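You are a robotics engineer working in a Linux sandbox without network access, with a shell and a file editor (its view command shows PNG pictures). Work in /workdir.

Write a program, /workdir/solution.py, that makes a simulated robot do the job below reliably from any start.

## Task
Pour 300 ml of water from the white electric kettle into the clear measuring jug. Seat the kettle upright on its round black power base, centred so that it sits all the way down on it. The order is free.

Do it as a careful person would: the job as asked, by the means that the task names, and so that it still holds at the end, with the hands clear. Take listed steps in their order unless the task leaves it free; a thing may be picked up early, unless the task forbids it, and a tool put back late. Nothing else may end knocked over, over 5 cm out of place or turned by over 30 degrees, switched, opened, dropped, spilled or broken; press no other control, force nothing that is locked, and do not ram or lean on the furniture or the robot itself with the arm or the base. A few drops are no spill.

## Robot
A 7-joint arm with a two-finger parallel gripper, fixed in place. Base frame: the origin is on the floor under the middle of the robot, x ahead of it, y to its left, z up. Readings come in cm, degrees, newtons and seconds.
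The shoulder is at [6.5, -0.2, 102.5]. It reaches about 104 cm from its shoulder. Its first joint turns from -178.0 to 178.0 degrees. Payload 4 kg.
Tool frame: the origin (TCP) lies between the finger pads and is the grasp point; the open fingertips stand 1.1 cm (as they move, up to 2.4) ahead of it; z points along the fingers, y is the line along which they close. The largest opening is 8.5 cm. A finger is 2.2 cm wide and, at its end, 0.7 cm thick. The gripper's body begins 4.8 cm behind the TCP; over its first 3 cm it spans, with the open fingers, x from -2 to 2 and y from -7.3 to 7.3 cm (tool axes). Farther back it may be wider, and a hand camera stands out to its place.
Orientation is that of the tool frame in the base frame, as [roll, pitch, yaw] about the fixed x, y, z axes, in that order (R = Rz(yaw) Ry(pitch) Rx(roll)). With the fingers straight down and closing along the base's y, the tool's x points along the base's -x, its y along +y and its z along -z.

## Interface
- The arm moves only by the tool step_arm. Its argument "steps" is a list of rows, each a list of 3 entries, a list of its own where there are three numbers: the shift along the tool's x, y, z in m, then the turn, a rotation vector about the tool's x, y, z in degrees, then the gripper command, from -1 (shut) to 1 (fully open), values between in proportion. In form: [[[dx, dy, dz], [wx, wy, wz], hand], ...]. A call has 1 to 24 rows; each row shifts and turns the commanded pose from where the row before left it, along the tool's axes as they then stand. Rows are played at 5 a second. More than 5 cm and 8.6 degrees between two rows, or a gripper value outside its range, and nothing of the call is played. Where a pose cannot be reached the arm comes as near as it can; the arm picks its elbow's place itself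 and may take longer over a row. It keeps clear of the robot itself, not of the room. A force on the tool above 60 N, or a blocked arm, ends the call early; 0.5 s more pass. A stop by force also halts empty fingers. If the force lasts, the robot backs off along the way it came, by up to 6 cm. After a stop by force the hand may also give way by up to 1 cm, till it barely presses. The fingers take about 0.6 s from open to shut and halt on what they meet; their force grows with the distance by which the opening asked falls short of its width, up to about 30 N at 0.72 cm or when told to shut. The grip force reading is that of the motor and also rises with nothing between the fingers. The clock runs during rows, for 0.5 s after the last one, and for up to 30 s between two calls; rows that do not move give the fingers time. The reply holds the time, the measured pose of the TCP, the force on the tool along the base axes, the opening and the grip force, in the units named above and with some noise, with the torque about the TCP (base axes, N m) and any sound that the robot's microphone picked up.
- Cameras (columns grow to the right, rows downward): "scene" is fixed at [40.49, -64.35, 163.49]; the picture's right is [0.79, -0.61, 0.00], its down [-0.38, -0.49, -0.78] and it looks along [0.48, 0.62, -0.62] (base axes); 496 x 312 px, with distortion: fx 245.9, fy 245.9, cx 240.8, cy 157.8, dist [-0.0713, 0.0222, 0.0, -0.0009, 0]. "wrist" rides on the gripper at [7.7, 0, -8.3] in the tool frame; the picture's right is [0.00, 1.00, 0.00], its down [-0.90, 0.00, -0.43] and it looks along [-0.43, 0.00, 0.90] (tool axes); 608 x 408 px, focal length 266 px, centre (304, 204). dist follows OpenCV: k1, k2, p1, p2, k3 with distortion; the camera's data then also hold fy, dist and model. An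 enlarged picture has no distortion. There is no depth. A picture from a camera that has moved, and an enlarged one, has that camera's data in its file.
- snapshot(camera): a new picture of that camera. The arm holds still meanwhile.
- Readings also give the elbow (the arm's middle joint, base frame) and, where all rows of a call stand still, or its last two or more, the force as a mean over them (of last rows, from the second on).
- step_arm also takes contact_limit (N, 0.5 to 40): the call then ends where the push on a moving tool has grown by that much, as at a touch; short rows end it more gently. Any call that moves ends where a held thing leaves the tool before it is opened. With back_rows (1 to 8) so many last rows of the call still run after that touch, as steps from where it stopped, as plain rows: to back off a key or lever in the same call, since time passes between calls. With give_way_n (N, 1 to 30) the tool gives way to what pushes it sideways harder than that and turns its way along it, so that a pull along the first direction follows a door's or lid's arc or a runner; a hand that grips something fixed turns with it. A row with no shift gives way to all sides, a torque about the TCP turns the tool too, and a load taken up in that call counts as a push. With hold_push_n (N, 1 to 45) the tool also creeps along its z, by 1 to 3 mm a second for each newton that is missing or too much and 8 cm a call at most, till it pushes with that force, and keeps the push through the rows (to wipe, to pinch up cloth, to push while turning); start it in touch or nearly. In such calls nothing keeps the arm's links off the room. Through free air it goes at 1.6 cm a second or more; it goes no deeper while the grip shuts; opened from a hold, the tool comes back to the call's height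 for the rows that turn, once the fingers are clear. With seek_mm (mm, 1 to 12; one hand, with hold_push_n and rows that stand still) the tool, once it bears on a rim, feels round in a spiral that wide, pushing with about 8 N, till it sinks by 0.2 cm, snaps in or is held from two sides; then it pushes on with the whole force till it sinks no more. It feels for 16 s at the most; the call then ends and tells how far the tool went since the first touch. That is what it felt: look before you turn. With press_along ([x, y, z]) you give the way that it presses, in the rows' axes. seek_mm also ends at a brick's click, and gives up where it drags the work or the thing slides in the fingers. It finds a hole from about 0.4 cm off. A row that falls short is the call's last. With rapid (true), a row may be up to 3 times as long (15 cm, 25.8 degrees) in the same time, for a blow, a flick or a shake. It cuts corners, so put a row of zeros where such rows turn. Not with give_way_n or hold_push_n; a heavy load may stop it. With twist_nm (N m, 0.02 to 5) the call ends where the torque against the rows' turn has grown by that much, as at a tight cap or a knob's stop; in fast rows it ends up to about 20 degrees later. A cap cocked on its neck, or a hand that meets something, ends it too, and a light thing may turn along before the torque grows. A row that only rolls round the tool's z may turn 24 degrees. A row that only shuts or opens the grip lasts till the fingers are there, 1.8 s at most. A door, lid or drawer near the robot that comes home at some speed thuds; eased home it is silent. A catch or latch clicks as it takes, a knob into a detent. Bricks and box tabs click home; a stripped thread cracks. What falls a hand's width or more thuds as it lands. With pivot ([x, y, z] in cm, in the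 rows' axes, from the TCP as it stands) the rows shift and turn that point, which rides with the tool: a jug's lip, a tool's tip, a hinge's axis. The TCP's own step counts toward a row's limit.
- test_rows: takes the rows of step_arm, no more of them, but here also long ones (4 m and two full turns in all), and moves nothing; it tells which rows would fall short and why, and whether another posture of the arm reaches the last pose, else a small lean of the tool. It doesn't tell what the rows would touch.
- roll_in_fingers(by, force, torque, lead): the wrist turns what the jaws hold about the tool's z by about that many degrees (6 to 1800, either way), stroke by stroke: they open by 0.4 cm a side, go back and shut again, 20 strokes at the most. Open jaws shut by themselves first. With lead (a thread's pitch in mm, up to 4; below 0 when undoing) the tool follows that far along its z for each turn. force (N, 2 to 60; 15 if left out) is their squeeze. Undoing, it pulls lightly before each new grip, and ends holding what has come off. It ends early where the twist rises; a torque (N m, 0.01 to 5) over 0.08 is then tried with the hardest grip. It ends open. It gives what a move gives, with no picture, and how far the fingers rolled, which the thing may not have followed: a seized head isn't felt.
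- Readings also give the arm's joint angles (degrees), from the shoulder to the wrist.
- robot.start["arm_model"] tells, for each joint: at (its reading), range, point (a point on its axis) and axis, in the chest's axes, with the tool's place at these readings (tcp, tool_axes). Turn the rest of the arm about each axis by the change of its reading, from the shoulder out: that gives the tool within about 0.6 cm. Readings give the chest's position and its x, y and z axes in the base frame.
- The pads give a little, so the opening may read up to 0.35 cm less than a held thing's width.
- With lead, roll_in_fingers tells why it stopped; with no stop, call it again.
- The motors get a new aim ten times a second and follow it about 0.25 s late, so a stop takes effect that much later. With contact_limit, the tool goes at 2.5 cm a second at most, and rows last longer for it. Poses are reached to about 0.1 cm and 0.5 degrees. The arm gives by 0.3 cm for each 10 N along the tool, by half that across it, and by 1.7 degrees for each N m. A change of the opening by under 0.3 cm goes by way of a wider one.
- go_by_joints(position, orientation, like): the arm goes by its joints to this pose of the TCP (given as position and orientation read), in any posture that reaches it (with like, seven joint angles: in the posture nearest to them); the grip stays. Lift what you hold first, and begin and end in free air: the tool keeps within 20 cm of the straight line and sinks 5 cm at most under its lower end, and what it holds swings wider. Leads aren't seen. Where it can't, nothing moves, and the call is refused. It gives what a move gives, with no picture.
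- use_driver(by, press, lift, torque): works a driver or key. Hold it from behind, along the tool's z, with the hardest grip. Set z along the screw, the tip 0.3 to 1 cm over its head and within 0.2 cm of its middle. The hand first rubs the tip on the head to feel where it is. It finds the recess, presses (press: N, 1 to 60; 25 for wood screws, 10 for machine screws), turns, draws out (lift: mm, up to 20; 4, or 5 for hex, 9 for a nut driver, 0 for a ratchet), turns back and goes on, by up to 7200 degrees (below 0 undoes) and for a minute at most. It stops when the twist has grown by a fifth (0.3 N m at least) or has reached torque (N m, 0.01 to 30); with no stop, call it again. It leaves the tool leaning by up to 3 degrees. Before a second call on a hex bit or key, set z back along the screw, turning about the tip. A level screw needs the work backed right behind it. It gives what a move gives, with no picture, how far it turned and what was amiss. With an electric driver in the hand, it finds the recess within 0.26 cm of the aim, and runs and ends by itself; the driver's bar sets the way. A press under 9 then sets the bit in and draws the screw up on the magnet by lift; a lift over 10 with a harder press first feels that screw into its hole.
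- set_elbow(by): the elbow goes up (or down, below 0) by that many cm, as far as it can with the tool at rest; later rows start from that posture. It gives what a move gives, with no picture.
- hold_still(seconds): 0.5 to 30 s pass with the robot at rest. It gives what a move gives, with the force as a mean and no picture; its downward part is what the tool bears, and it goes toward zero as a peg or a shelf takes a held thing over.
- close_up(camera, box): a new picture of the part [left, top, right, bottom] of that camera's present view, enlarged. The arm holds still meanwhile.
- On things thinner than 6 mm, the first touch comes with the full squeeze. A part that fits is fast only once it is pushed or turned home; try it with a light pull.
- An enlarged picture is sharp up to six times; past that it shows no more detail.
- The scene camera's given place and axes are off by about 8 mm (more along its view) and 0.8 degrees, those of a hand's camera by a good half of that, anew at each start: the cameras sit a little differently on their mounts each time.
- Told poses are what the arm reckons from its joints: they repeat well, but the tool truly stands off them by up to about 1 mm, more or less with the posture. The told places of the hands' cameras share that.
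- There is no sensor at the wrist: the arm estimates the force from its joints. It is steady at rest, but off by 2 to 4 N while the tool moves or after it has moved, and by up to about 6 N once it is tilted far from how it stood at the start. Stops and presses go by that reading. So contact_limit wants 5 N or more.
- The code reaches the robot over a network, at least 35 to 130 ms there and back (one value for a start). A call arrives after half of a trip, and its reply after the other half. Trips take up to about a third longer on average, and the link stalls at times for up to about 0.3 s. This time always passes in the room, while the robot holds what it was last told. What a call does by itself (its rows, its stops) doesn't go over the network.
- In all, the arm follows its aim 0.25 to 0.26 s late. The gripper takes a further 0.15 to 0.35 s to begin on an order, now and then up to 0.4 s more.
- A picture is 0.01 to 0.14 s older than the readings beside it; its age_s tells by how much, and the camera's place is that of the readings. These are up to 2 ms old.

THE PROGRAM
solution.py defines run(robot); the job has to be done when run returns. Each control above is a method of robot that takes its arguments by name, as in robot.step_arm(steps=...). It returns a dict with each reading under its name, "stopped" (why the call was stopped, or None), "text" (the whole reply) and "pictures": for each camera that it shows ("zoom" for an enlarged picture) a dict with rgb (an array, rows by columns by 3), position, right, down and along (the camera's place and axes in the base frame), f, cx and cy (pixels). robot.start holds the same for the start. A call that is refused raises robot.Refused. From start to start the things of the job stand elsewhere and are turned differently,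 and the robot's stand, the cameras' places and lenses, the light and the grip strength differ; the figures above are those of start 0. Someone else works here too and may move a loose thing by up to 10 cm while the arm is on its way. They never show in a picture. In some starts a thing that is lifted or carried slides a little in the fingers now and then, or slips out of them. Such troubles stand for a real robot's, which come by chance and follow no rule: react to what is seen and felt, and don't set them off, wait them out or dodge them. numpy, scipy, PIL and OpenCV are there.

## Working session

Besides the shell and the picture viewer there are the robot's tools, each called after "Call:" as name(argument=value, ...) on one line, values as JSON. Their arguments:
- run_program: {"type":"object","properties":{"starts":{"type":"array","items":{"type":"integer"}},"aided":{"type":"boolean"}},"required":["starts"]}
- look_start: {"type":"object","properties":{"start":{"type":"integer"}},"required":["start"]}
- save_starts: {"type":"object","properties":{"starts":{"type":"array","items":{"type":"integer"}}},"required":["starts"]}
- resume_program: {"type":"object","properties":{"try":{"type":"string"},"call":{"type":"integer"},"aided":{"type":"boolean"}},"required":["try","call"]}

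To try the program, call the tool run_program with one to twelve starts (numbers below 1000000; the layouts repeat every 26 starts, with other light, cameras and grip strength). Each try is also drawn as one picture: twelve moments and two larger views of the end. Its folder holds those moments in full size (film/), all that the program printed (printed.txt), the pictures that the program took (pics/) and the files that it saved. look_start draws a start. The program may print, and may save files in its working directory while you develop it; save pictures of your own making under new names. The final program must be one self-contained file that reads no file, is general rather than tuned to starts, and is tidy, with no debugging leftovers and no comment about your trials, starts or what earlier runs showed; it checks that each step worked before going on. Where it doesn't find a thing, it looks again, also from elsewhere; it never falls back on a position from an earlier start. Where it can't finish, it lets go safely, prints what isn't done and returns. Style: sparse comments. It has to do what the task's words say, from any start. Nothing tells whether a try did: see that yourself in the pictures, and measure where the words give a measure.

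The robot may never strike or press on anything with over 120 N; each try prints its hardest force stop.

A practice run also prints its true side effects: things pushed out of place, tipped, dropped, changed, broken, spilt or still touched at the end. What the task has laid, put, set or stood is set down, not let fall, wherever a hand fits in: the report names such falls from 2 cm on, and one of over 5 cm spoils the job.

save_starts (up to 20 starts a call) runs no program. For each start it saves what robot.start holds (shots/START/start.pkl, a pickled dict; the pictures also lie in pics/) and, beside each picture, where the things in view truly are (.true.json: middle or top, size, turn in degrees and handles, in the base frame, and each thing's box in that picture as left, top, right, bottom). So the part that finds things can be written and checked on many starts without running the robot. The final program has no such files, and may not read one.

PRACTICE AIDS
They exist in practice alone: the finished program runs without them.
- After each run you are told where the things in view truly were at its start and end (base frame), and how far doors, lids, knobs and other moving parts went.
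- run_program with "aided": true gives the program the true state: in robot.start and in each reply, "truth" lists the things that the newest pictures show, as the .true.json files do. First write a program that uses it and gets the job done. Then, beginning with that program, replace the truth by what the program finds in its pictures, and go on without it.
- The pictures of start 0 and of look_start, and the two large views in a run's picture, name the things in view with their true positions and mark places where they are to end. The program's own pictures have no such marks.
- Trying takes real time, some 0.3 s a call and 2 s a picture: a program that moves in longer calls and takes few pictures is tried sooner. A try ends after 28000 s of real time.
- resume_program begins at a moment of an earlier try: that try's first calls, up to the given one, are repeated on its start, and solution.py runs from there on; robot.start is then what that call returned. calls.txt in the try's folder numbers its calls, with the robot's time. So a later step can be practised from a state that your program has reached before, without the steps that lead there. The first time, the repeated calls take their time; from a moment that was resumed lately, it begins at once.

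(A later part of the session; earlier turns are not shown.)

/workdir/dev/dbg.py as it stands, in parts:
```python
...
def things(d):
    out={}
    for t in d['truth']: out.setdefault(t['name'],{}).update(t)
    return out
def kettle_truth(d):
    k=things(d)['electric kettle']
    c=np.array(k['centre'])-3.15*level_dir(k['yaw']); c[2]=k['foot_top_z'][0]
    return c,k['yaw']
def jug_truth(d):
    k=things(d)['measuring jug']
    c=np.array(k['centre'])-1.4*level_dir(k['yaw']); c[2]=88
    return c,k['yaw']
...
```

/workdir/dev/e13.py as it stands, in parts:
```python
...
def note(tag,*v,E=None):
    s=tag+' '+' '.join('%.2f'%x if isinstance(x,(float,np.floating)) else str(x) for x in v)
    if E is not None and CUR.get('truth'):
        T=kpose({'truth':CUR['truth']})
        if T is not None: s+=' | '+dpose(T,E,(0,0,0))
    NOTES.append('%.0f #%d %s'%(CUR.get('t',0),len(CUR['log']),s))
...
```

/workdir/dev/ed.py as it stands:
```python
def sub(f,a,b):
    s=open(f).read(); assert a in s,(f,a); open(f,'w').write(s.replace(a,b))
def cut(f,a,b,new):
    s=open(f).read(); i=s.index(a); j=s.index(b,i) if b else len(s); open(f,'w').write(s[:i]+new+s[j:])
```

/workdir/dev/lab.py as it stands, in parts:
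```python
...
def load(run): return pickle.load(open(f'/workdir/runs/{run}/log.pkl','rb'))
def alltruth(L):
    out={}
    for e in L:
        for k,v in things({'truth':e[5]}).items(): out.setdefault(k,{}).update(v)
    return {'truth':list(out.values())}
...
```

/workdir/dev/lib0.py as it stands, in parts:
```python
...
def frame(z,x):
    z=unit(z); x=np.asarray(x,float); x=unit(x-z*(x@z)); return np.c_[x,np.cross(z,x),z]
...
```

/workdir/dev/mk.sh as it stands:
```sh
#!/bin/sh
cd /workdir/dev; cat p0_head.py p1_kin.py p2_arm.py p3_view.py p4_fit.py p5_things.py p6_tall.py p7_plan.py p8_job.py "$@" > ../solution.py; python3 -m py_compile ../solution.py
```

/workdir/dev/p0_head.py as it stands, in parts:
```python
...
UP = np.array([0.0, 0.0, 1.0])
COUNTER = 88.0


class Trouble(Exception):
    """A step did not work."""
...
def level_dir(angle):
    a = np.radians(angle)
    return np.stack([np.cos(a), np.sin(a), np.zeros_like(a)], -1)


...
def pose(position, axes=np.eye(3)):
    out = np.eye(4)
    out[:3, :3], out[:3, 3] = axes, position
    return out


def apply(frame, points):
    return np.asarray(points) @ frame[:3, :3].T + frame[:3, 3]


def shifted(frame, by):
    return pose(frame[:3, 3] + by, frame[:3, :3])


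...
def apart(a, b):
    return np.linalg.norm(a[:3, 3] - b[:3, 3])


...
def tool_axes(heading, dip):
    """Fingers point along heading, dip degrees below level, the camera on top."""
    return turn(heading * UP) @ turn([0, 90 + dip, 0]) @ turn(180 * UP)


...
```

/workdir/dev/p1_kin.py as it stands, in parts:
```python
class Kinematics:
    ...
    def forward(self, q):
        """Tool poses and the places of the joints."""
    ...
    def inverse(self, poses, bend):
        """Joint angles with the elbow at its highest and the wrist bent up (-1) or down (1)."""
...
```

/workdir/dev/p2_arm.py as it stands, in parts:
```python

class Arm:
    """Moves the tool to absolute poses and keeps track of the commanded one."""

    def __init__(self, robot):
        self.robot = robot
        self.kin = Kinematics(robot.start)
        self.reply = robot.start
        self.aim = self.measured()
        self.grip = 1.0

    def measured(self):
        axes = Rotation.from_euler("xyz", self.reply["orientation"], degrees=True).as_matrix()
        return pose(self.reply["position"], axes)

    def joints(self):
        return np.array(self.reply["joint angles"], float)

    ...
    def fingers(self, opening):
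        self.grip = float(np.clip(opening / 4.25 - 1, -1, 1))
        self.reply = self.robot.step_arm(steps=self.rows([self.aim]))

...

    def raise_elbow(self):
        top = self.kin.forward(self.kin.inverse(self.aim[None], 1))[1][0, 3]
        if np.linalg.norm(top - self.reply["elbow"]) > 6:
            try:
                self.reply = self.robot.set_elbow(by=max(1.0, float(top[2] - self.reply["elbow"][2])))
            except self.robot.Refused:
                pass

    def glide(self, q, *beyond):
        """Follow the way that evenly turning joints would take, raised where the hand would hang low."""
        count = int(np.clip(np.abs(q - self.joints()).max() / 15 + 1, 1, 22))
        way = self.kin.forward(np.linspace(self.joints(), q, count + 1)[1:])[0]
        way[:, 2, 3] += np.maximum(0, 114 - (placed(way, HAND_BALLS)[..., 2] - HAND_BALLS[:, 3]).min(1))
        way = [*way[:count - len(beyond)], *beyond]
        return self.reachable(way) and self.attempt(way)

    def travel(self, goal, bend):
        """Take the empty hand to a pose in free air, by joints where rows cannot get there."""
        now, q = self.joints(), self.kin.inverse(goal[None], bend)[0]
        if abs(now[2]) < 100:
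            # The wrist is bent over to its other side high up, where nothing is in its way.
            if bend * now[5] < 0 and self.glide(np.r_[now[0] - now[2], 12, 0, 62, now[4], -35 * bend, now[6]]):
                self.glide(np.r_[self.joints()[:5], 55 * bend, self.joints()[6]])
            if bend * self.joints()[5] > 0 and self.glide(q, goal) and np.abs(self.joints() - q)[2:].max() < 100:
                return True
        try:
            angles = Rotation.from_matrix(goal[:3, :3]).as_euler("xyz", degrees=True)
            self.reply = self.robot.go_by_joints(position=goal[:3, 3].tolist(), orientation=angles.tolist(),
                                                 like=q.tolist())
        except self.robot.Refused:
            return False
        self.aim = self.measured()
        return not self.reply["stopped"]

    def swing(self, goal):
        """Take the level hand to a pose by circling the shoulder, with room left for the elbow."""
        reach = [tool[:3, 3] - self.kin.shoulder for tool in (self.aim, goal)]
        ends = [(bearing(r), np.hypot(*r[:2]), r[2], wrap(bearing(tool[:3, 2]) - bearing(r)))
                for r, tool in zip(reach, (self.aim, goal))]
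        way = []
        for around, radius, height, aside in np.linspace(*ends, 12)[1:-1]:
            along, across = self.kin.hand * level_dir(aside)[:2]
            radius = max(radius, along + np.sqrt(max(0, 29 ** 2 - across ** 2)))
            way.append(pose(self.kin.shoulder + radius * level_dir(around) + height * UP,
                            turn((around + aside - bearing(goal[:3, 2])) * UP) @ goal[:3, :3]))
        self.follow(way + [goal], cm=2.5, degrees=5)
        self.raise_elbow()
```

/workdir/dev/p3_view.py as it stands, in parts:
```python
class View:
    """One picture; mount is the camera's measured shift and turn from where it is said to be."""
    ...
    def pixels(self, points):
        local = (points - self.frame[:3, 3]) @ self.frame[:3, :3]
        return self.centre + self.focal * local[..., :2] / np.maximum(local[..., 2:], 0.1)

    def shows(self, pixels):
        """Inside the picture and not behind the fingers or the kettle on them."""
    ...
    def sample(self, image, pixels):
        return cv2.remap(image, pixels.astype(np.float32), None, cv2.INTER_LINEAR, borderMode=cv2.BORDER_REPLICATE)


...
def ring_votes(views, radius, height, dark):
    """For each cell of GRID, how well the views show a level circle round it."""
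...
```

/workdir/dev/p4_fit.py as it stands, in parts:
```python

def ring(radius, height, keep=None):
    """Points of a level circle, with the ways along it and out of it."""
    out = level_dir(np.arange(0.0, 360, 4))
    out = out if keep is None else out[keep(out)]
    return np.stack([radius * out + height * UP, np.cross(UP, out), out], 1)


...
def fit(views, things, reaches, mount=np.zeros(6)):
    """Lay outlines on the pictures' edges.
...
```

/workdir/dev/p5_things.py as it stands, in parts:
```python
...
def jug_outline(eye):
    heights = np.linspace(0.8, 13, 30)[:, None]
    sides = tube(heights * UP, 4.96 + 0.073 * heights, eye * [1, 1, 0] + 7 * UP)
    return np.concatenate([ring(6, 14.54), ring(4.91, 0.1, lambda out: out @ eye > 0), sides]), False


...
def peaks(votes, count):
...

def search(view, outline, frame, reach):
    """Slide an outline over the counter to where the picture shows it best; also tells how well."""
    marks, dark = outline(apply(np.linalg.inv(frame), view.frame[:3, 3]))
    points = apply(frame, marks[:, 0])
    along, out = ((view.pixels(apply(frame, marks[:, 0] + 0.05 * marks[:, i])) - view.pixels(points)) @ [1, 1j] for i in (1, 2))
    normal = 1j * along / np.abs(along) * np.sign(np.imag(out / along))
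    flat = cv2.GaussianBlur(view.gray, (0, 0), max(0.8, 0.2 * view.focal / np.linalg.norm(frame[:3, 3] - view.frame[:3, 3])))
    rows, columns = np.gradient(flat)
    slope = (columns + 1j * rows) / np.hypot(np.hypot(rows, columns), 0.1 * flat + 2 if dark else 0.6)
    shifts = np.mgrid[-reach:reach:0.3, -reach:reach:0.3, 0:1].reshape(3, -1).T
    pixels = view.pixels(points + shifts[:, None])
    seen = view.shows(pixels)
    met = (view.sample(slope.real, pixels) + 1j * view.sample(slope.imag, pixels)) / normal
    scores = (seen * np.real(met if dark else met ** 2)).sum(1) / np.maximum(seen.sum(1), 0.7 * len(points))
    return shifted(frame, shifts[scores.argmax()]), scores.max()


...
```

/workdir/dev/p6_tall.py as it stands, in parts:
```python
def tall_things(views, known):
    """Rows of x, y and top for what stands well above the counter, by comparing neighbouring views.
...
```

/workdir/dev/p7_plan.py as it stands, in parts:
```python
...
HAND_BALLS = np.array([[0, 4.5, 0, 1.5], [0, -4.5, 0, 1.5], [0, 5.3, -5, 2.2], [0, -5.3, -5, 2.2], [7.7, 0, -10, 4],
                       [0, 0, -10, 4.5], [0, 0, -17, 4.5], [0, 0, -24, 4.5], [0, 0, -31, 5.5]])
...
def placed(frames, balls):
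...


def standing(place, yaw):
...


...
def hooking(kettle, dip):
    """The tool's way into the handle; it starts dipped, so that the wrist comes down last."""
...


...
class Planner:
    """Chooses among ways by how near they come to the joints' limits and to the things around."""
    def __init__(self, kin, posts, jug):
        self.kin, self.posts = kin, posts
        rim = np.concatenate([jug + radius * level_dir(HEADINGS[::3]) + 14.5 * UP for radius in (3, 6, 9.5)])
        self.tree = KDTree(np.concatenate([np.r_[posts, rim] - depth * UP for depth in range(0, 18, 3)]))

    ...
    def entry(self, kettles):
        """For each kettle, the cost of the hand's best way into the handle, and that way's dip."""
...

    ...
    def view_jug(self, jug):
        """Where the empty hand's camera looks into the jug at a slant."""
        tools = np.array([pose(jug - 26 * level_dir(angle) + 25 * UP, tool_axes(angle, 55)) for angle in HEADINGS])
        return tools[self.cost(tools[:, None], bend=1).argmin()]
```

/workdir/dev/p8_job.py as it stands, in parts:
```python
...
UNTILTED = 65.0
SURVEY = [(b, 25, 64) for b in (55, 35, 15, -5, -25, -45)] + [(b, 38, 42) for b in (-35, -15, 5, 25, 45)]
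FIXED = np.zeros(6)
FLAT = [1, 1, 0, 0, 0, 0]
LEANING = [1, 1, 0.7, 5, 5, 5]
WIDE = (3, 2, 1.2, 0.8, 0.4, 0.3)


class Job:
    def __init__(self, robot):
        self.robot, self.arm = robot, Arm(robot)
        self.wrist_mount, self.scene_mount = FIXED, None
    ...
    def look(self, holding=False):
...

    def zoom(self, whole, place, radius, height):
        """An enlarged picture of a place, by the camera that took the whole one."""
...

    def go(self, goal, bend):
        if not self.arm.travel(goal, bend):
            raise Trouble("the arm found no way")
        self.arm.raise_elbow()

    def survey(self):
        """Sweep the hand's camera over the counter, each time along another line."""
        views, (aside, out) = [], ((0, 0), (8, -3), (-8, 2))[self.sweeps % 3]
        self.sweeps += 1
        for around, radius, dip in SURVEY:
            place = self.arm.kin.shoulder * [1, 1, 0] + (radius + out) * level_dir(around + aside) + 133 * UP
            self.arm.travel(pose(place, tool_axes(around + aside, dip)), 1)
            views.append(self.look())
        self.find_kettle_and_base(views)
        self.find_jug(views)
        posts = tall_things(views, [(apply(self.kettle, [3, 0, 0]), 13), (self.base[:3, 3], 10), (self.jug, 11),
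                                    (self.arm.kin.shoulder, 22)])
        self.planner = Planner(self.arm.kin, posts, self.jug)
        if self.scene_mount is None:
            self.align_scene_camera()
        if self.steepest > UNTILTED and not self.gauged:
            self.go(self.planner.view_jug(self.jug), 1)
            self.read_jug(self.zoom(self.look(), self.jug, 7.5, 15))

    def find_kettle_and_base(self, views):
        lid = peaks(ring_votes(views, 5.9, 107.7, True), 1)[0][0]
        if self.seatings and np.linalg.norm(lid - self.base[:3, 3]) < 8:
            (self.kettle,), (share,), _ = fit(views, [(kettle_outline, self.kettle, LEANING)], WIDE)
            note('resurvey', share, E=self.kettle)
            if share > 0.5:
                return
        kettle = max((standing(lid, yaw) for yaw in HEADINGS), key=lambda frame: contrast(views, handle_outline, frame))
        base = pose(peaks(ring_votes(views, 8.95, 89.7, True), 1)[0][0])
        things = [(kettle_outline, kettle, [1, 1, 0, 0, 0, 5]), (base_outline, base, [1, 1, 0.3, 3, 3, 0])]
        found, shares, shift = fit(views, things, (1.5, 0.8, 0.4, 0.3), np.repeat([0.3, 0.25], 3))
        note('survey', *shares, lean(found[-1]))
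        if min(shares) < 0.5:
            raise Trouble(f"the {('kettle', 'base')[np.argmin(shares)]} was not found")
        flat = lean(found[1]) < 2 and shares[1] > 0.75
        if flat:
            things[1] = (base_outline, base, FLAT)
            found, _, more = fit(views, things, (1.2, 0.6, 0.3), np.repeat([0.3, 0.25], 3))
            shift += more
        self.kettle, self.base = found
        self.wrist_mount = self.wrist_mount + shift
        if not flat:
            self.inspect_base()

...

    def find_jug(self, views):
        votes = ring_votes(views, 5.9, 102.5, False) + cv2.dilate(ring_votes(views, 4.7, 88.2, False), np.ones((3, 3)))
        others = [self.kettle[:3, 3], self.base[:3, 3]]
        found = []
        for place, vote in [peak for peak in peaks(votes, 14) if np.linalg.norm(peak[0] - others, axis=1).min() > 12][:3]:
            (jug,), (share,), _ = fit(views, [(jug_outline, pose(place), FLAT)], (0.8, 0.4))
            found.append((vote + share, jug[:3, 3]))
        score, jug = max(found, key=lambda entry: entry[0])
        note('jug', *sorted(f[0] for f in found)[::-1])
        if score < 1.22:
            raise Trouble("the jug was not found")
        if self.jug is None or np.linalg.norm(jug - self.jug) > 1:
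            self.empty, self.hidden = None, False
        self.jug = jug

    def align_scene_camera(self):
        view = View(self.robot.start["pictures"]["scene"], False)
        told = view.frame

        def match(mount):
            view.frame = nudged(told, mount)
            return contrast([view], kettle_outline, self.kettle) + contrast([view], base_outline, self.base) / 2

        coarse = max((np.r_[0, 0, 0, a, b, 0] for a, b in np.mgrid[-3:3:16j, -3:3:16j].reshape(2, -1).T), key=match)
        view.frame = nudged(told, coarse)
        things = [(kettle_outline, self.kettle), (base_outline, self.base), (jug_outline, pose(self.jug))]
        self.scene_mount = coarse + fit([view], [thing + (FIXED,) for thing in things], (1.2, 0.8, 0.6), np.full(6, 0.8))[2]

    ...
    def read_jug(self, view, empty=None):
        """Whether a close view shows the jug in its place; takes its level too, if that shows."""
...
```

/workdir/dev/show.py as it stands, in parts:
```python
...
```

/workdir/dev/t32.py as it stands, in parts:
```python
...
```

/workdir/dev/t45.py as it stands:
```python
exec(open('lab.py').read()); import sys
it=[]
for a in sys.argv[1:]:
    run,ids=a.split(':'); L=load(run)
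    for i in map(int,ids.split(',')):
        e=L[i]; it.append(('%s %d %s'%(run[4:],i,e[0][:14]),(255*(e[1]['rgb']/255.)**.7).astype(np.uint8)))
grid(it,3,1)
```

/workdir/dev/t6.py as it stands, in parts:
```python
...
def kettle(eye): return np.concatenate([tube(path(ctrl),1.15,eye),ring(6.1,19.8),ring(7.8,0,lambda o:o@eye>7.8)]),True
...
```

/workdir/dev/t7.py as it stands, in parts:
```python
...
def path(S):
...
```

```bash
cd /workdir/dev; python3 sm.py 036 | cut -c1-1500
```

```text
4(L4); #2 REFUSED go_by_joints it found no way there; nothing moved [ 55. -19. -0. 73. -0. 100. 0.] [ 90. 11. 11. 54. -2. 116. 100.]; #13 jug 1.34 1.15 0.97; #13 fault jug; #18 sight False 0.72 8.56; #19 sight False 0.71 8.56; #20 sight False 0.72 8.56; #25 REFUSED go_by_joints it found no way there; nothing moved [ 63. -23. -0. 74. -0. 102. 0.] [ 112. 63. -163. 61. -124. -54. 97.]; #26 REFUSED go_by_joints it found no way there; nothing moved [ 43. -23. -0. 74. -0. 102. 0.] [ 112. 63. -163. 61. -124. -54. 97.]; #27 REFUSED go_by_joints it found no way there; nothing moved [ 23. -23. -0. 74. -0. 102. 0.] [ 112. 63. -163. 61. -124. -54. 97.]; #28 REFUSED go_by_joints it found no way there; nothing moved [ 3. -23. -0. 74. -0. 102. 0.] [ 112. 63. -163. 61. -124. -54. 97.]; #29 REFUSED go_by_joints it found no way there; nothing moved [-17. -23. -0. 74. -0. 102. 0.] [ 112. 63. -163. 61. -124. -54. 97.]; #30 REFUSED go_by_joints it found no way there; nothing moved [-37. -23. -0. 74. -0. 102. 0.] [ 112. 63. -163. 61. -124. -54. 97.]; #31 REFUSED go_by_joints it found no way there; nothing moved [-27. -24. -0. 90. -0. 66. 0.] [ 112. 63. -163. 61. -124. -54. 97.]; #32 REFUSED go_by_joints it found no way there; nothing moved [ -7. -24. -0. 90. 0. 66. 0.] [ 112. 63. -163. 61. -124. -54. 97.];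 #33 REFUSED go_by_joints it found no way there; nothing moved [ 13. -24. -0. 90. -0. 66. 0.] [ 112. 63. -163. 61. -124. -54. 97.]; #34 joints [ 33. -24. -0. 90. 0. 66. -0.] [ 31. -23. -1. 90. -1
5(L5); #13 fault kettle; plan 61.06 12.00 35.00; #14 see 0.14 1.12 | r 0 0 3 s -1.7 -9.6 -0.0; #25 fault kettle; plan 10.71 12.00 -90.00; #31 STOP step_arm None [ 37. 17. 102.] [ 62. 54. -34. 145. -105. -118. -112.] [ -3. 2. -11.] ['out of reach, approached as far as the arm can: row 1 (row 1: joint 4, 6 at its end (1 is at the shoulder); short by 1.9 cm and 0.0 degrees)']; #36 joints [ 47. -17. -0. 72. 0. 99. -0.] [ 45. -17. -1. 72. -1. 99. 1.]; #47 fault kettle; 75.0:56 80.0:169 83.9:268 84.8:301~; seated 0.79 -0.01 -0.03 -0.07 0.28 | r 0 0 1 s -0.2 0.2 0.0; 
9(L9); #13 fault base; 75.0:69 80.0:188 83.0:264 84.2:301~; #28 base 0.72 9.37; seated 0.87 -0.14 0.10 0.06 0.79 | r 1 0 1 s 0.0 -0.0 0.2; 
12(L12); #13 survey 0.95 0.87 10.38; #19 inspect 3 0.96 90.11 13.19 91.20 9.94 178.81; #19 fault None; 75.0:79 80.0:203 82.3:266 83.4:296; #35 down 2.40 -10.69 0.60; seated 0.88 0.35 -0.08 -0.57 6.87 | r 0 0 0 s 0.1 0.1 0.2; #42 see 0.91 0.62 | r 0 0 4 s 0.1 -0.6 0.2; #44 base 0.58 0.50; #45 down 3.00 -10.24 3.70; seated 0.87 0.01 0.09 -0.84 5.65 | r 1 0 1 s 0.0 0.1 0.1; #52 see 0.89 0.72 | r 1 0 4 s 0.0 -0.7 0.1; #54 base 0.55 0.13; #55 down 2.70 -10.80 -0.60; seated 0.88 -0.01 -0.19 -1.11 3.13 | r 1 0 1 s 0.1 0.1 0.1; 
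13(L13); #13 fault blind; #21 sight False 0.00 11.31; #22 sight False 0.00 11.31; #23 sight False 0.00 11.31; #28 joints [ 63. -23. -0. 74. 0. 102. 0.] [ 60. -23. -0. 74. -1. 102. 2.]; #39 fault blind; #44 sight False 0.00 11.31; #45 sight False 0.00 11.31; #46 sight False 0.00 11.31; #51 joints [ 47. -17. -0. 72. 0. 99. -0.] [ 45. -17. -0. 72. -1. 99. 1.]; #64 fault blind; #71 held 0.93 1.11 | r 4 3 3 s -0.6 -0.1 0.5; #72 sight False 0.00 11.31; #73 sight False 0.00 11.31; #74 sight False 0.00 11.31; #79 joints [ 55. -19. -0. 73. -0. 100. 0.] [ 52. -19. -1. 73. -1. 100. 2.]; #92 fault blind; #100 sight False 0.00 11.31; #101 sight False 0.00 11.31; #102 sight False 0.00 11.31; #107 joints [ 63. -23. -0. 74. 0. 102. 0.] [ 60. -23. -1. 74. -1. 102. 2.]; 80.0:211; #120 fault blind; #125 sight False 0.00 11.31; #126 sight False 0.00 11.31; #127 sight False 0.00 11.31; #132 joints [ 47. -17. -0. 72. 0. 99. -0.] [ 44. -17. -1. 72. -1. 99. 2.]; 82.0:275; #145 fault blind; #153 sight False 0.00 11.31; #154 sight False 0.00 11.31; #155 sight False 0.00 11.31; #160 joints [ 55. -19. -0. 73. -0. 100. 0.] [ 52. -19. -1. 73. -1. 100. 2.]; 82.6:296; #173 fault blind; #178 held 0.95 0.98 | r -2 -2 -6 s 0.4 0.8 0.2; #178 down 0.90 -12.07 1.30; seated 0.86 0.19 0.28 0.11 0.76 | r 1 0 0 s -0.1 0.2 0.2; 
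14(L14); #13 fault jug2; #21 sight False 0.72 3.13; #22 sight False 0.71 3.13; #23 sight False 0.72 3.13; #28 joints [ 63. -23. -0. 74. -0. 102. -0.] [ 60. -23. -0. 74. -1. 102. 2.]; #39 fault jug2; 75.0:72(0.68) 80.0:191 82.9:260 84.2:303; seated 0.87 0.03 -0.04 0.01 1.10 | r 1 1 0 s -0.1 0.1 0.1; 
15(L15); #13 fault pour; 65.0:-(0.41@1.71) 75.0:88; #29 joints [ 63. -23. -0. 74. 0. 102. 0.] [ 60. -23. -0. 75. -1. 102. 2.]; 80.0:193; #42 fault pour; 80.0:211 80.0:211 82.0:279 82.4:302; seated 0.90 -0.16 -0.04 0.04 0.54 | r 1 0 0 s 0.0 0.1 0.1; 
16(L16); #13 fault kettle2; #14 see 0.06 1.40 | r 0 0 -6 s 3.8 0.6 0.0; #25 fault kettle2; 65.0:-(0.44@5.88); #35 sight False 0.50 0.22; 75.0:72~ 80.0:199~ 82.5:271~ 83.3:303~; seated 0.85 0.25 0.01 0.01 0.80 | r 1 0 0 s 0.0 0.3 0.1; 
17(L17); #13 fault base2; plan 7.16 8.00 -80.00; 75.0:58 80.0:160~ 84.3:269~ 85.2:307~; #28 base 0.85 8.93; seated 0.84 -0.07 0.51 -0.03 0.81 | r 1 0 0 s -0.0 0.2 0.1; 
20(L20); #13 survey 0.98 0.67 2.13; #19 inspect 3 0.85 87.07 8.44 90.71 6.40 44.81; #19 fault None; 75.0:60 80.0:173 83.7:265 84.8:295~; seated 0.87 0.72 -0.67 0.07 4.57 | r 1 0 0 s 0.0 0.2 0.1; #44 base 0.60 1.85; #46 down 0.00 -7.33 5.20; seated 0.66 3.08 -1.04 -0.12 4.57 | r 1 1 1 s -0.1 0.1 0.1; #54 held 0.77 1.32 | r 0 -4 -3 s 1.0 0.2 0.3; #55 base 0.62 1.21; #56 base 0.61 0.73; #57 down 0.90 -7.25 6.00; seated 0.90 -0.24 -0.06 0.10 3.11 | r 1 0 1 s 0.0 0.1 0.1; 
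```

```bash
cd /workdir/dev; grep -v REFUSED ../runs/036_start4/notes.txt | cut -c1-140 | head -40; grep -c REFUSED ../runs/036_start4/notes.txt; python3 - <<'E'
exec(open('lab.py').read())
L=load('036_start4')
for i,e in enumerate(L[11:36]): print(i+11,e[0][:14],np.round(e[2]),np.round(e[4]))
L=load('036_start5')
for i,e in enumerate(L[23:33]): print(i+23,e[0][:14],np.round(e[2]),np.round(e[4]))
E
```

```text
20 #13 survey 0.92 0.98 0.59
20 #13 jug 1.34 1.15 0.97
20 #13 fault jug
20 #13 plan 0.46 0.00 0.00
44 #14 see 0.89 0.11 | r 0 0 0 s 0.0 0.1 0.0
48 #15 see 0.83 0.12 | r 0 0 1 s 0.0 -0.0 0.0
56 #16 held 0.90 0.30 | r 1 1 1 s -0.1 -0.0 0.3
68 #17 held 0.95 0.45 | r 1 1 1 s 0.0 0.0 0.2
69 #18 sight False 0.72 8.56
71 #19 sight False 0.71 8.56
72 #20 sight False 0.72 8.56
91 #20 down 0.30 -13.26 2.70
129 #34 joints [ 33. -24.  -0.  90.   0.  66.  -0.] [ 31. -23.  -1.  90.  -1.  66.   1.]
130 #36 survey 0.79 0.98 0.46
130 #36 jug 0.91 0.85 0.75
148 #47 survey 0.83 0.98 0.24
148 #47 jug 1.19 1.00 0.99
167 #58 survey 0.88 0.96 0.22
167 #58 jug 1.10 1.04 0.94
186 #69 survey 0.88 0.94 0.70
186 #69 jug 1.22 1.10 1.00
186 #69 fault jug
186 #69 plan 0.47 0.00 0.00
209 #70 see 0.85 0.36 | r 0 0 1 s 0.1 0.2 -0.0
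213 #71 see 0.81 0.06 | r 0 0 1 s 0.0 0.1 -0.0
221 #72 held 0.88 0.41 | r 1 1 1 s 0.1 -0.0 0.3
231 #72 SOUND heard: pop
232 #73 held 0.98 1.03 | r -2 -1 -9 s 0.5 1.3 0.1
234 #73 SOUND heard: snap
235 #74 SOUND heard: pop
235 #74 sight False 0.47 2.98
237 #74 SOUND heard: snap
238 #75 sight False 0.49 3.47
242 #76 sight False 0.48 4.13
259 #76 down 0.30 -12.41 0.50
298 #91 joints [ 37. -17.  -0.  87.   0.  63.  -0.] [ 34. -17.  -2.  87.  -1.  62.   1.]
298 #92 survey 0.47 0.97 0.53
318 #103 survey 0.90 0.98 0.19
318 #103 jug 1.11 1.03 0.99
338 #114 survey 0.87 0.99 0.17
20
11 survey/survey [ 40.  16. 133.] [ 61. -22.  17.  88.  22.  67. -19.]
12 survey/survey [ 33.  27. 133.] [ 70. -21.  12.  89.  15.  65. -13.]
13 see_kettle/hoo [ 23.  33. 121.] [  60.   12.  -60.  103. -113. -108.  -30.]
14 see_kettle/hoo [24. 33. 99.] [ 104.   38.  -10.  127. -111.  -89.  -77.]
15 see_held/hook_ [ 32.  34. 102.] [100.  46.   1. 139. -88. -93. -98.]
16 see_held/fill [ 48.  -3. 117.] [ -44.   20.   10.  127.   92.  -99. -126.]
17 Zglimpse/glimp [ 48.  -3. 117.] [ -44.   20.   10.  127.   92.  -99. -126.]
18 Zglimpse/glimp [ 48.  -3. 117.] [ -44.   20.   10.  127.   92.  -99. -126.]
19 Zglimpse/glimp [ 48.  -3. 117.] [ -44.   20.   10.  127.   92.  -99. -126.]
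20 withdraw/set_d [32. 33. 99.] [ 91.  49. -11. 131. -95. -98. -90.]
21 withdraw/set_d [28. 33. 99.] [  94.   44.  -16.  130. -102.  -96.  -86.]
22 withdraw/set_d [24. 33. 99.] [  97.   39.  -21.  128. -109.  -95.  -80.]
23 withdraw/set_d [ 23.  33. 110.] [  81.   21.  -40.  120. -112. -102.  -56.]
24 withdraw/set_d [ 23.  32. 121.] [  57.   11.  -63.  104. -113. -107.  -30.]
25 survey/survey [-35.  14. 165.] [ 112.   63. -163.   61. -124.  -54.   97.]
26 survey/survey [-35.  14. 165.] [ 112.   63. -163.   61. -124.  -54.   97.]
27 survey/survey [-35.  14. 165.] [ 112.   63. -163.   61. -124.  -54.   97.]
28 survey/survey [-35.  14. 165.] [ 112.   63. -163.   61. -124.  -54.   97.]
29 survey/survey [-35.  14. 165.] [ 112.   63. -163.   61. -124.  -54.   97.]
30 survey/survey [-35.  14. 165.] [ 112.   63. -163.   61. -124.  -54.   97.]
31 survey/survey [-35.  14. 165.] [ 112.   63. -163.   61. -124.  -54.   97.]
32 survey/survey [-35.  14. 165.] [ 112.   63. -163.   61. -124.  -54.   97.]
33 survey/survey [-35.  14. 165.] [ 112.   63. -163.   61. -124.  -54.   97.]
34 survey/survey [ 35.  19. 133.] [ 31. -23.  -1.  90.  -1.  66.   1.]
35 survey/survey [ 27.  28. 133.] [ 40. -24.  -4.  90.  -8.  66.   7.]
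23 survey/survey [ 35.  19. 133.] [ 49. -24.   6.  90.  11.  66. -10.]
24 survey/survey [ 27.  28. 133.] [ 58. -24.   2.  90.   3.  66.  -3.]
25 see_kettle/tur [ 34.  12. 119.] [ 32. -15.   7.  96.   3.  80. -48.]
26 see_kettle/tur [ 39.  14. 112.] [ 31.   5.  10.  87.  -1.  87. -44.]
27 see_kettle/tur [ 31.  15. 119.] [  52.  -18.   13.   98.    7.   80. -151.]
28 see_kettle/hoo [ 29.  20. 121.] [  70.   -3.  -18.  100. -132. -101.  -19.]
29 see_kettle/hoo [30. 20. 99.] [  81.   32.  -20.  132. -120.  -90.  -79.]
30 see_held/hook_ [ 37.  17. 102.] [  62.   54.  -34.  145. -105. -118. -112.]
31 withdraw/set_d [37. 17. 99.] [  71.   50.  -20.  138. -106. -102. -102.]
32 withdraw/set_d [33. 18. 99.] [  75.   45.  -25.  136. -113. -101.  -97.]
```

```bash
cd /workdir/dev; grep -n -B1 -A1 "go_by_joints" ../runs/036_start13/calls.txt | cut -c1-110 | head -8; grep -n -B2 -A3 "set_elbow" ../runs/036_start5/calls.txt | cut -c1-110 | head -30;  python3 - <<'E'
exec(open('lab.py').read())
J=pickle.load(open('../runs/036_start4/job.pkl','rb')); print(J['jug'])
L=load('036_start4')
for i in range(68,80):
    e=L[i]; t=things({'truth':e[5]}); print(i,e[0][:14],np.round(e[2]),t.get('electric kettle',{}).get('centre'),t.get('electric kettle',{}).get('tilt'))
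E
python3 t32.py 036; python3 t45.py 036_start4:72,73,75,48,49,50
```

```text
102-102 136.9 s test_rows
103:103 147.6 s go_by_joints
104-104 147.7 s snapshot
--
196-196 280.9 s step_arm
197:197 288.6 s go_by_joints
198-198 288.7 s snapshot
--
36-36 33.9 s test_rows
37-37 36.8 s step_arm
38:38 38.4 s set_elbow
39-39 38.5 s snapshot
40-40 38.6 s test_rows
41-41 41.5 s step_arm
--
177-177 205.6 s snapshot
178-178 208.0 s step_arm
179:179 209.4 s set_elbow
180-180 209.5 s snapshot
181-181 213.4 s step_arm
182-182 214.8 s step_arm
--
186-186 225.1 s step_arm
187-187 227.8 s step_arm
188:188 229.3 s set_elbow
189-189 229.3 s snapshot
190-190 230.7 s step_arm
191-191 230.8 s close_up
--
222-222 287.6 s step_arm
223-223 291.6 s step_arm
224:224 292.9 s set_elbow
225-225 293.0 s snapshot
226-226 298.1 s step_arm
227-227 298.1 s snapshot
[ 83.78 -13.25  88.  ]
68 survey/survey [ 27.  28. 133.] [29.5, 38.9, 97.8] 0
69 see_kettle/hoo [ 23.  32. 121.] [29.5, 38.9, 97.8] 0
70 see_kettle/hoo [24. 32. 99.] [29.5, 38.9, 97.8] 0
71 see_held/hook_ [ 32.  34. 102.] [29.7, 38.8, 100.7] 2
72 see_held/fill [ 65. -18. 117.] [70.1, -14.5, 115.5] 3
73 Zglimpse/glimp [ 60. -18. 117.] [64.7, -15.5, 115.4] 2
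74 Zglimpse/glimp [ 60. -18. 117.] [64.7, -15.5, 115.4] 2
75 Zglimpse/glimp [ 60. -18. 117.] [64.7, -15.5, 115.4] 2
76 withdraw/set_d [32. 33. 99.] [29.9, 38.8, 97.8] 0
77 withdraw/set_d [28. 33. 99.] [29.9, 38.8, 97.8] 0
78 withdraw/set_d [24. 32. 99.] [29.9, 38.8, 97.8] 0
79 withdraw/set_d [ 24.  32. 110.] [29.9, 38.8, 97.8] 0
036_start12 45 withdraw/set_down/seat kettle base [90.3 13.2 90.5] [90.2 12.9 89.8]
036_start20 42 see_held/hook_kettle/pick_up kettle base [87.1  8.4 90.1] [87.2  9.4 89.9]
036_start4 72 see_held/fill lid [ 84.  -14.  104.7] [ 84.8 -16.5 104.7]
036_start4 72 see_held/fill glass storage jar [ 84.  -14.   96.2] [ 84.7 -16.2  96.2]
```

View /workdir/pics/m.png

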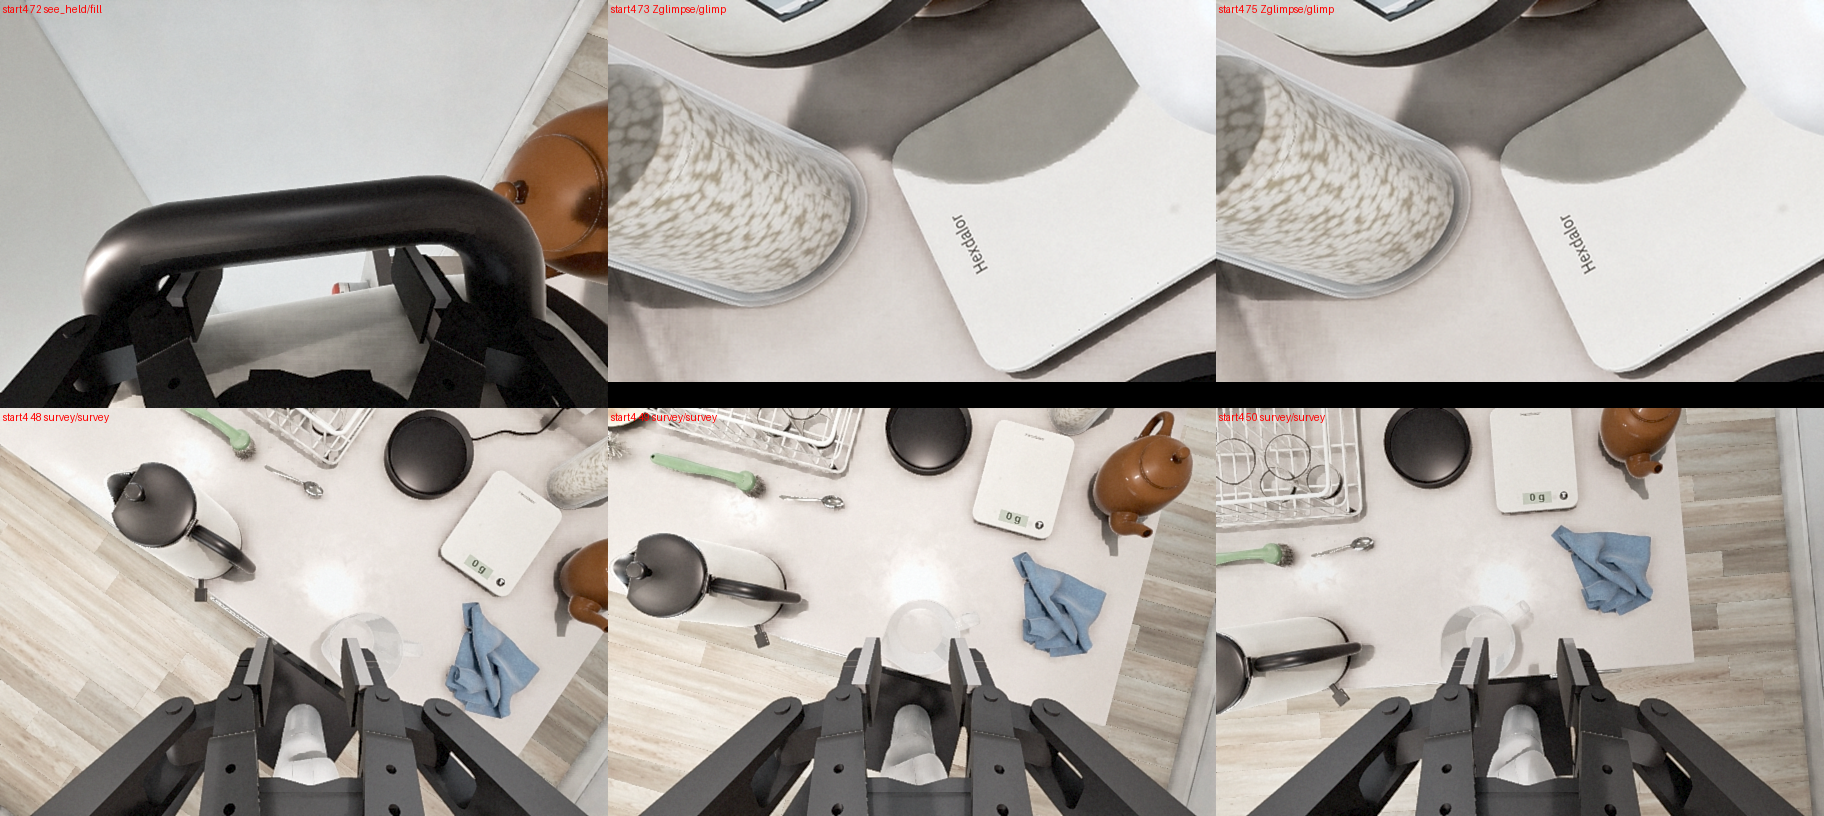

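```bash
cd /workdir/dev; cat > t52.py <<'E'
exec(open('lab.py').read()); import sys,os
from multiprocessing import Pool
FLAT=[1,1,0,0,0,0]
def opaque(views,frame):
    out=[]
    for view in views:
        marks=jug_outline(apply(np.linalg.inv(frame),view.frame[:3,3]))[0]; marks=marks[marks[:,0,2]>8]
        px=view.pixels(apply(frame,marks[:,None,0]+marks[:,None,2]*[[-1],[1]]))
        c=np.log(view.sample(view.rgb,px)[view.shows(px).all(1)]+20.); out.append(np.abs(c[:,0]-c[:,1]).max(1))
    return np.mean(np.concatenate(out).clip(0,.5)) if sum(map(len,out)) else .5
def one(d):
    L=load(d.split('/')[-1]); J=pickle.load(open(d+'/job.pkl','rb')); S=[e for e in L if e[0].startswith('survey') and not e[0].startswith('survey/survey/x')]; res=[]
    if not L[0][5]: return res
    tr=alltruth(L[:13]); jt=jug_truth(tr)[0]; i=0
    while i+11<=len(L):
        if not all(e[0].startswith('survey') for e in L[i:i+11]): i+=1; continue
        E=L[i:i+11]; i+=11
        if E[0][2][2]>150: continue
        V=[View(e[1],True,J['wrist_mount']) for e in E]
        votes=ring_votes(V,5.9,102.5,False)+cv2.dilate(ring_votes(V,4.7,88.2,False),np.ones((3,3)))
        tt=alltruth(E); oth=[kettle_truth(tt)[0],np.array(things(tt)['kettle base']['top'])]
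        for place,vote in [p for p in peaks(votes,14) if np.linalg.norm((p[0]-oth)[:,:2],axis=1).min()>12][:5]:
            (jug,),(share,),_=fit(V,[(jug_outline,pose(place),FLAT)],(.8,.4))
            res.append((d[8:],i,np.linalg.norm(jug[:3,3]-jt),vote,share,opaque(V,jug),*jug[:2,3]))
    return res
if __name__=='__main__':
    ds=[d for d in sorted(sum((glob.glob(f'../runs/{r}*') for r in sys.argv[1:]),[])) if os.path.exists(d+'/job.pkl')]
    R=sum(Pool(os.cpu_count()).map(one,ds),[]); pickle.dump(R,open('cand.pkl','wb'))
    A=np.array([r[2:6] for r in R]); T=A[:,0]<1.5; print(len(ds),T.sum(),len({r[:2] for r in R}),'err',A[T,0].max())
    for n,v in (('vote',A[:,1]),('share',A[:,2]),('opaque',A[:,3]),('v+s',A[:,1]+A[:,2]),('v+s-2o',A[:,1]+A[:,2]-2*A[:,3])):
        print(n,'true',np.percentile(v[T],[0,5,50,95,100]),'false',np.percentile(v[~T],[0,5,50,95,100]))
    v=A[:,1]+A[:,2]-2*A[:,3]
    for i in [i for i in np.argsort(v) if T[i]][:4]+[i for i in np.argsort(-v) if not T[i]][:4]: print(R[i][:2],np.round(R[i][2:],2))
E
time python3 t52.py 031 032 033 035 036 2>&1 | tail -20
```

```text
34 63 63 err 0.45120681542678526
vote true [0.39 0.5  0.85 1.06 1.16] false [0.38 0.41 0.49 0.57 0.62]
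share true [0.53 0.55 0.69 0.76 0.79] false [0.4  0.44 0.54 0.6  0.64]
opaque true [0.11 0.13 0.2  0.26 0.27] false [0.08 0.12 0.23 0.34 0.4 ]
v+s true [0.94 1.04 1.54 1.76 1.9 ] false [0.8  0.9  1.02 1.17 1.19]
v+s-2o true [0.44 0.56 1.15 1.45 1.55] false [0.06 0.31 0.56 0.77 0.9 ]
('036_start4', 125) [ 0.06  0.4   0.54  0.25 30.28  4.83]
('036_start4', 47) [ 0.06  0.39  0.57  0.24 30.3   4.87]
('036_start4', 103) [ 0.09  0.49  0.53  0.24 30.14  4.87]
('036_start4', 58) [ 0.11  0.5   0.54  0.24 30.18  4.78]
('035_start12', 13) [46.17  0.59  0.6   0.15 70.97 38.32]
('036_start12', 13) [46.03  0.62  0.57  0.15 71.1  38.06]
('036_start4', 69) [56.37  0.51  0.49  0.08 86.41  9.54]
('035_start8', 13) [37.03  0.61  0.58  0.18 65.99 37.88]
real	1m5.328s
user	2m7.150s
sys	0m1.568s
```

```bash
cd /workdir/dev; python3 - <<'E'
from ed import *
f='p2_arm.py'
cut(f,"    def raise_elbow(","    def glide(",'''    def raise_elbow(self):
        top = self.kin.forward(self.kin.inverse(self.aim[None], 1))[1][0, 3]
        if np.linalg.norm(top - self.reply["elbow"]) > 5:
            try:
                self.reply = self.robot.set_elbow(by=max(1.0, float(top[2] - self.reply["elbow"][2]) + 0.5))
            except self.robot.Refused:
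                pass

    def hop(self, q, halvings=2):
        """Go by joints to a posture, in halves where the whole way is refused."""
        goal = self.kin.forward(q[None])[0][0]
        angles = Rotation.from_matrix(goal[:3, :3]).as_euler("xyz", degrees=True)
        try:
            self.reply = self.robot.go_by_joints(position=goal[:3, 3].tolist(), orientation=angles.tolist(),
                                                 like=q.tolist())
        except self.robot.Refused:
            half = (self.joints() + q) / 2
            clear = halvings > 0 and lowest(self.kin.forward(half[None])[0])[0] > OVERHEAD
            return clear and self.hop(half, halvings - 1) and self.hop(q, halvings - 1)
        self.aim = self.measured()
        return not self.reply["stopped"]

''')
sub(f,"np.maximum(0, 114 - (placed(way, HAND_BALLS)[..., 2] - HAND_BALLS[:, 3]).min(1))","np.maximum(0, OVERHEAD - lowest(way))")
cut(f,"    def travel(","    def swing(",'''    def travel(self, goal, bend, slack=60):
        """Take the empty hand to a pose in free air, with the joints within slack of their planned angles."""
        now, q = self.joints(), self.kin.inverse(goal[None], bend)[0]
        if bend * now[5] < 0:
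            # The wrist is bent over to its other side high up, where nothing is in its way.
            move = self.glide if bend < 0 else self.hop
            if move(np.r_[now[0] - now[2], 12, 0, 62, now[4], -35 * bend, now[6]]):
                move(np.r_[self.joints()[:5], 55 * bend, self.joints()[6]])
        if bend * self.joints()[5] > 0 and self.glide(q, goal):
            return np.abs(self.joints() - q).max() < slack or self.hop(q, 0) or np.abs(self.joints() - q).max() < 100
        return self.hop(q)

''')
sub(f,"\n\nclass Arm:",'''

def lowest(tools):
    return (placed(tools, HAND_BALLS)[..., 2] - HAND_BALLS[:, 3]).min(1)


class Arm:''')
sub('p0_head.py',"COUNTER = 88.0\n","COUNTER = 88.0\nOVERHEAD = COUNTER + 26\n")
f='p7_plan.py'
sub(f,"self.kin, self.posts = kin, posts\n","self.kin = kin\n        posts = posts[np.linalg.norm(posts[:, :2] - jug[:2], axis=1) > 11]\n")
sub(f,"pose(jug - 26 * level_dir(angle) + 25 * UP, tool_axes(angle, 55))","pose(jug - 27 * level_dir(angle) + 30 * UP, tool_axes(angle, 50))")
f='p8_job.py'
sub(f,"[(b, 25, 64)","[(b, 25, 69)")
sub(f,"if not self.arm.travel(goal, bend):","if not self.arm.travel(goal, bend, slack=25):")
sub(f,'''found no way")
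        self.arm.raise_elbow()
''','''found no way")
''')
cut(f,"        self.find_jug(views)","    def find_kettle_and_base",'''        self.find_jug(views)
        if self.scene_mount is None:
            self.align_scene_camera()

''')
cut(f,"    def find_jug(","    def align_scene",'''    def find_jug(self, views):
        """Take a close look at the likeliest places, until one shows the jug."""
        others = [(apply(self.kettle, [3, 0, 0]), 13), (self.base[:3, 3], 10), (self.arm.kin.shoulder, 22)]
        posts = tall_things(views, others)
        for place in jug_places(views, [self.kettle[:3, 3], self.base[:3, 3]]):
            planner = Planner(self.arm.kin, posts, place)
            if self.arm.travel(planner.view_jug(place), 1):
                view = self.zoom(self.look(), place, 7.5, 15)
                jug, score = search(view, jug_outline, pose(place), 1.2)
                note('jug', score, apart(jug, pose(place)), *place[:2])
                if score > 0.55:
                    break
        else:
            raise Trouble("the jug was not found")
        if self.jug is None or np.linalg.norm(place - self.jug) > 1:
            self.empty, self.hidden = None, False
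        self.jug, self.planner = place, planner
        self.read_jug(view)

''')
sub('p5_things.py',"\n\ndef search(",'''

def jug_places(views, taken):
    """The likeliest places of the jug, best first."""
    votes = ring_votes(views, 5.9, 102.5, False) + cv2.dilate(ring_votes(views, 4.7, 88.2, False), np.ones((3, 3)))
    found = []
    for place, vote in [peak for peak in peaks(votes, 16) if np.linalg.norm(peak[0] - taken, axis=1).min() > 12][:6]:
        (jug,), (share,), _ = fit(views, [(jug_outline, pose(place), FLAT)], (0.8, 0.4))
        found.append((vote + share, jug[:3, 3]))
    note('places', *sorted(f[0] for f in found)[:-4:-1])
    return [place for _, place in sorted(found, key=lambda entry: -entry[0])]


def search(''')
sub('p8_job.py',"FIXED = np.zeros(6)\nFLAT = [1, 1, 0, 0, 0, 0]\nLEANING = [1, 1, 0.7, 5, 5, 5]\nWIDE = (3, 2, 1.2, 0.8, 0.4, 0.3)\n","")
sub('p4_fit.py',"\n\ndef ring(","\n\nFIXED = np.zeros(6)\nFLAT = [1, 1, 0, 0, 0, 0]\nLEANING = [1, 1, 0.7, 5, 5, 5]\nWIDE = (3, 2, 1.2, 0.8, 0.4, 0.3)\n\n\ndef ring(")
E
cat > e18.py <<'E'

def fj(self, views):
    others = [(apply(self.kettle, [3, 0, 0]), 13), (self.base[:3, 3], 10), (self.arm.kin.shoulder, 22)]
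    posts = tall_things(views, others); jt=jug_truth(self.robot.start)[0]
    for place in jug_places(views, [self.kettle[:3, 3], self.base[:3, 3]]):
        planner = Planner(self.arm.kin, posts, place)
        if self.arm.travel(planner.view_jug(place), 1):
            view = self.zoom(self.look(), place, 7.5, 15)
            jug, score = search(view, jug_outline, pose(place), 1.2)
            note('cand', len(CUR['log'])-1, np.linalg.norm(place-jt), score, *place[:2])
    self.jug=jt; self.planner=Planner(self.arm.kin, posts, jt)
Job.find_jug=fj
def _run(robot):
    J=Job(robot); J.survey()
    J.arm.fingers(3.5); J.go(hooking(shifted(J.kettle,5*UP),24)[0] if J.planner.entry([J.kettle])[0][0]<20 else hooking(standing([45,25,93],-90),24)[0],-1)
    note('there',np.round(J.arm.joints())); J.arm.travel(pose([21,20,133],tool_axes(55,69)),1); note('back',np.round(J.arm.joints()))
E
./mk.sh dbg.py e13.py e18.py
```

```text
(no output)
```

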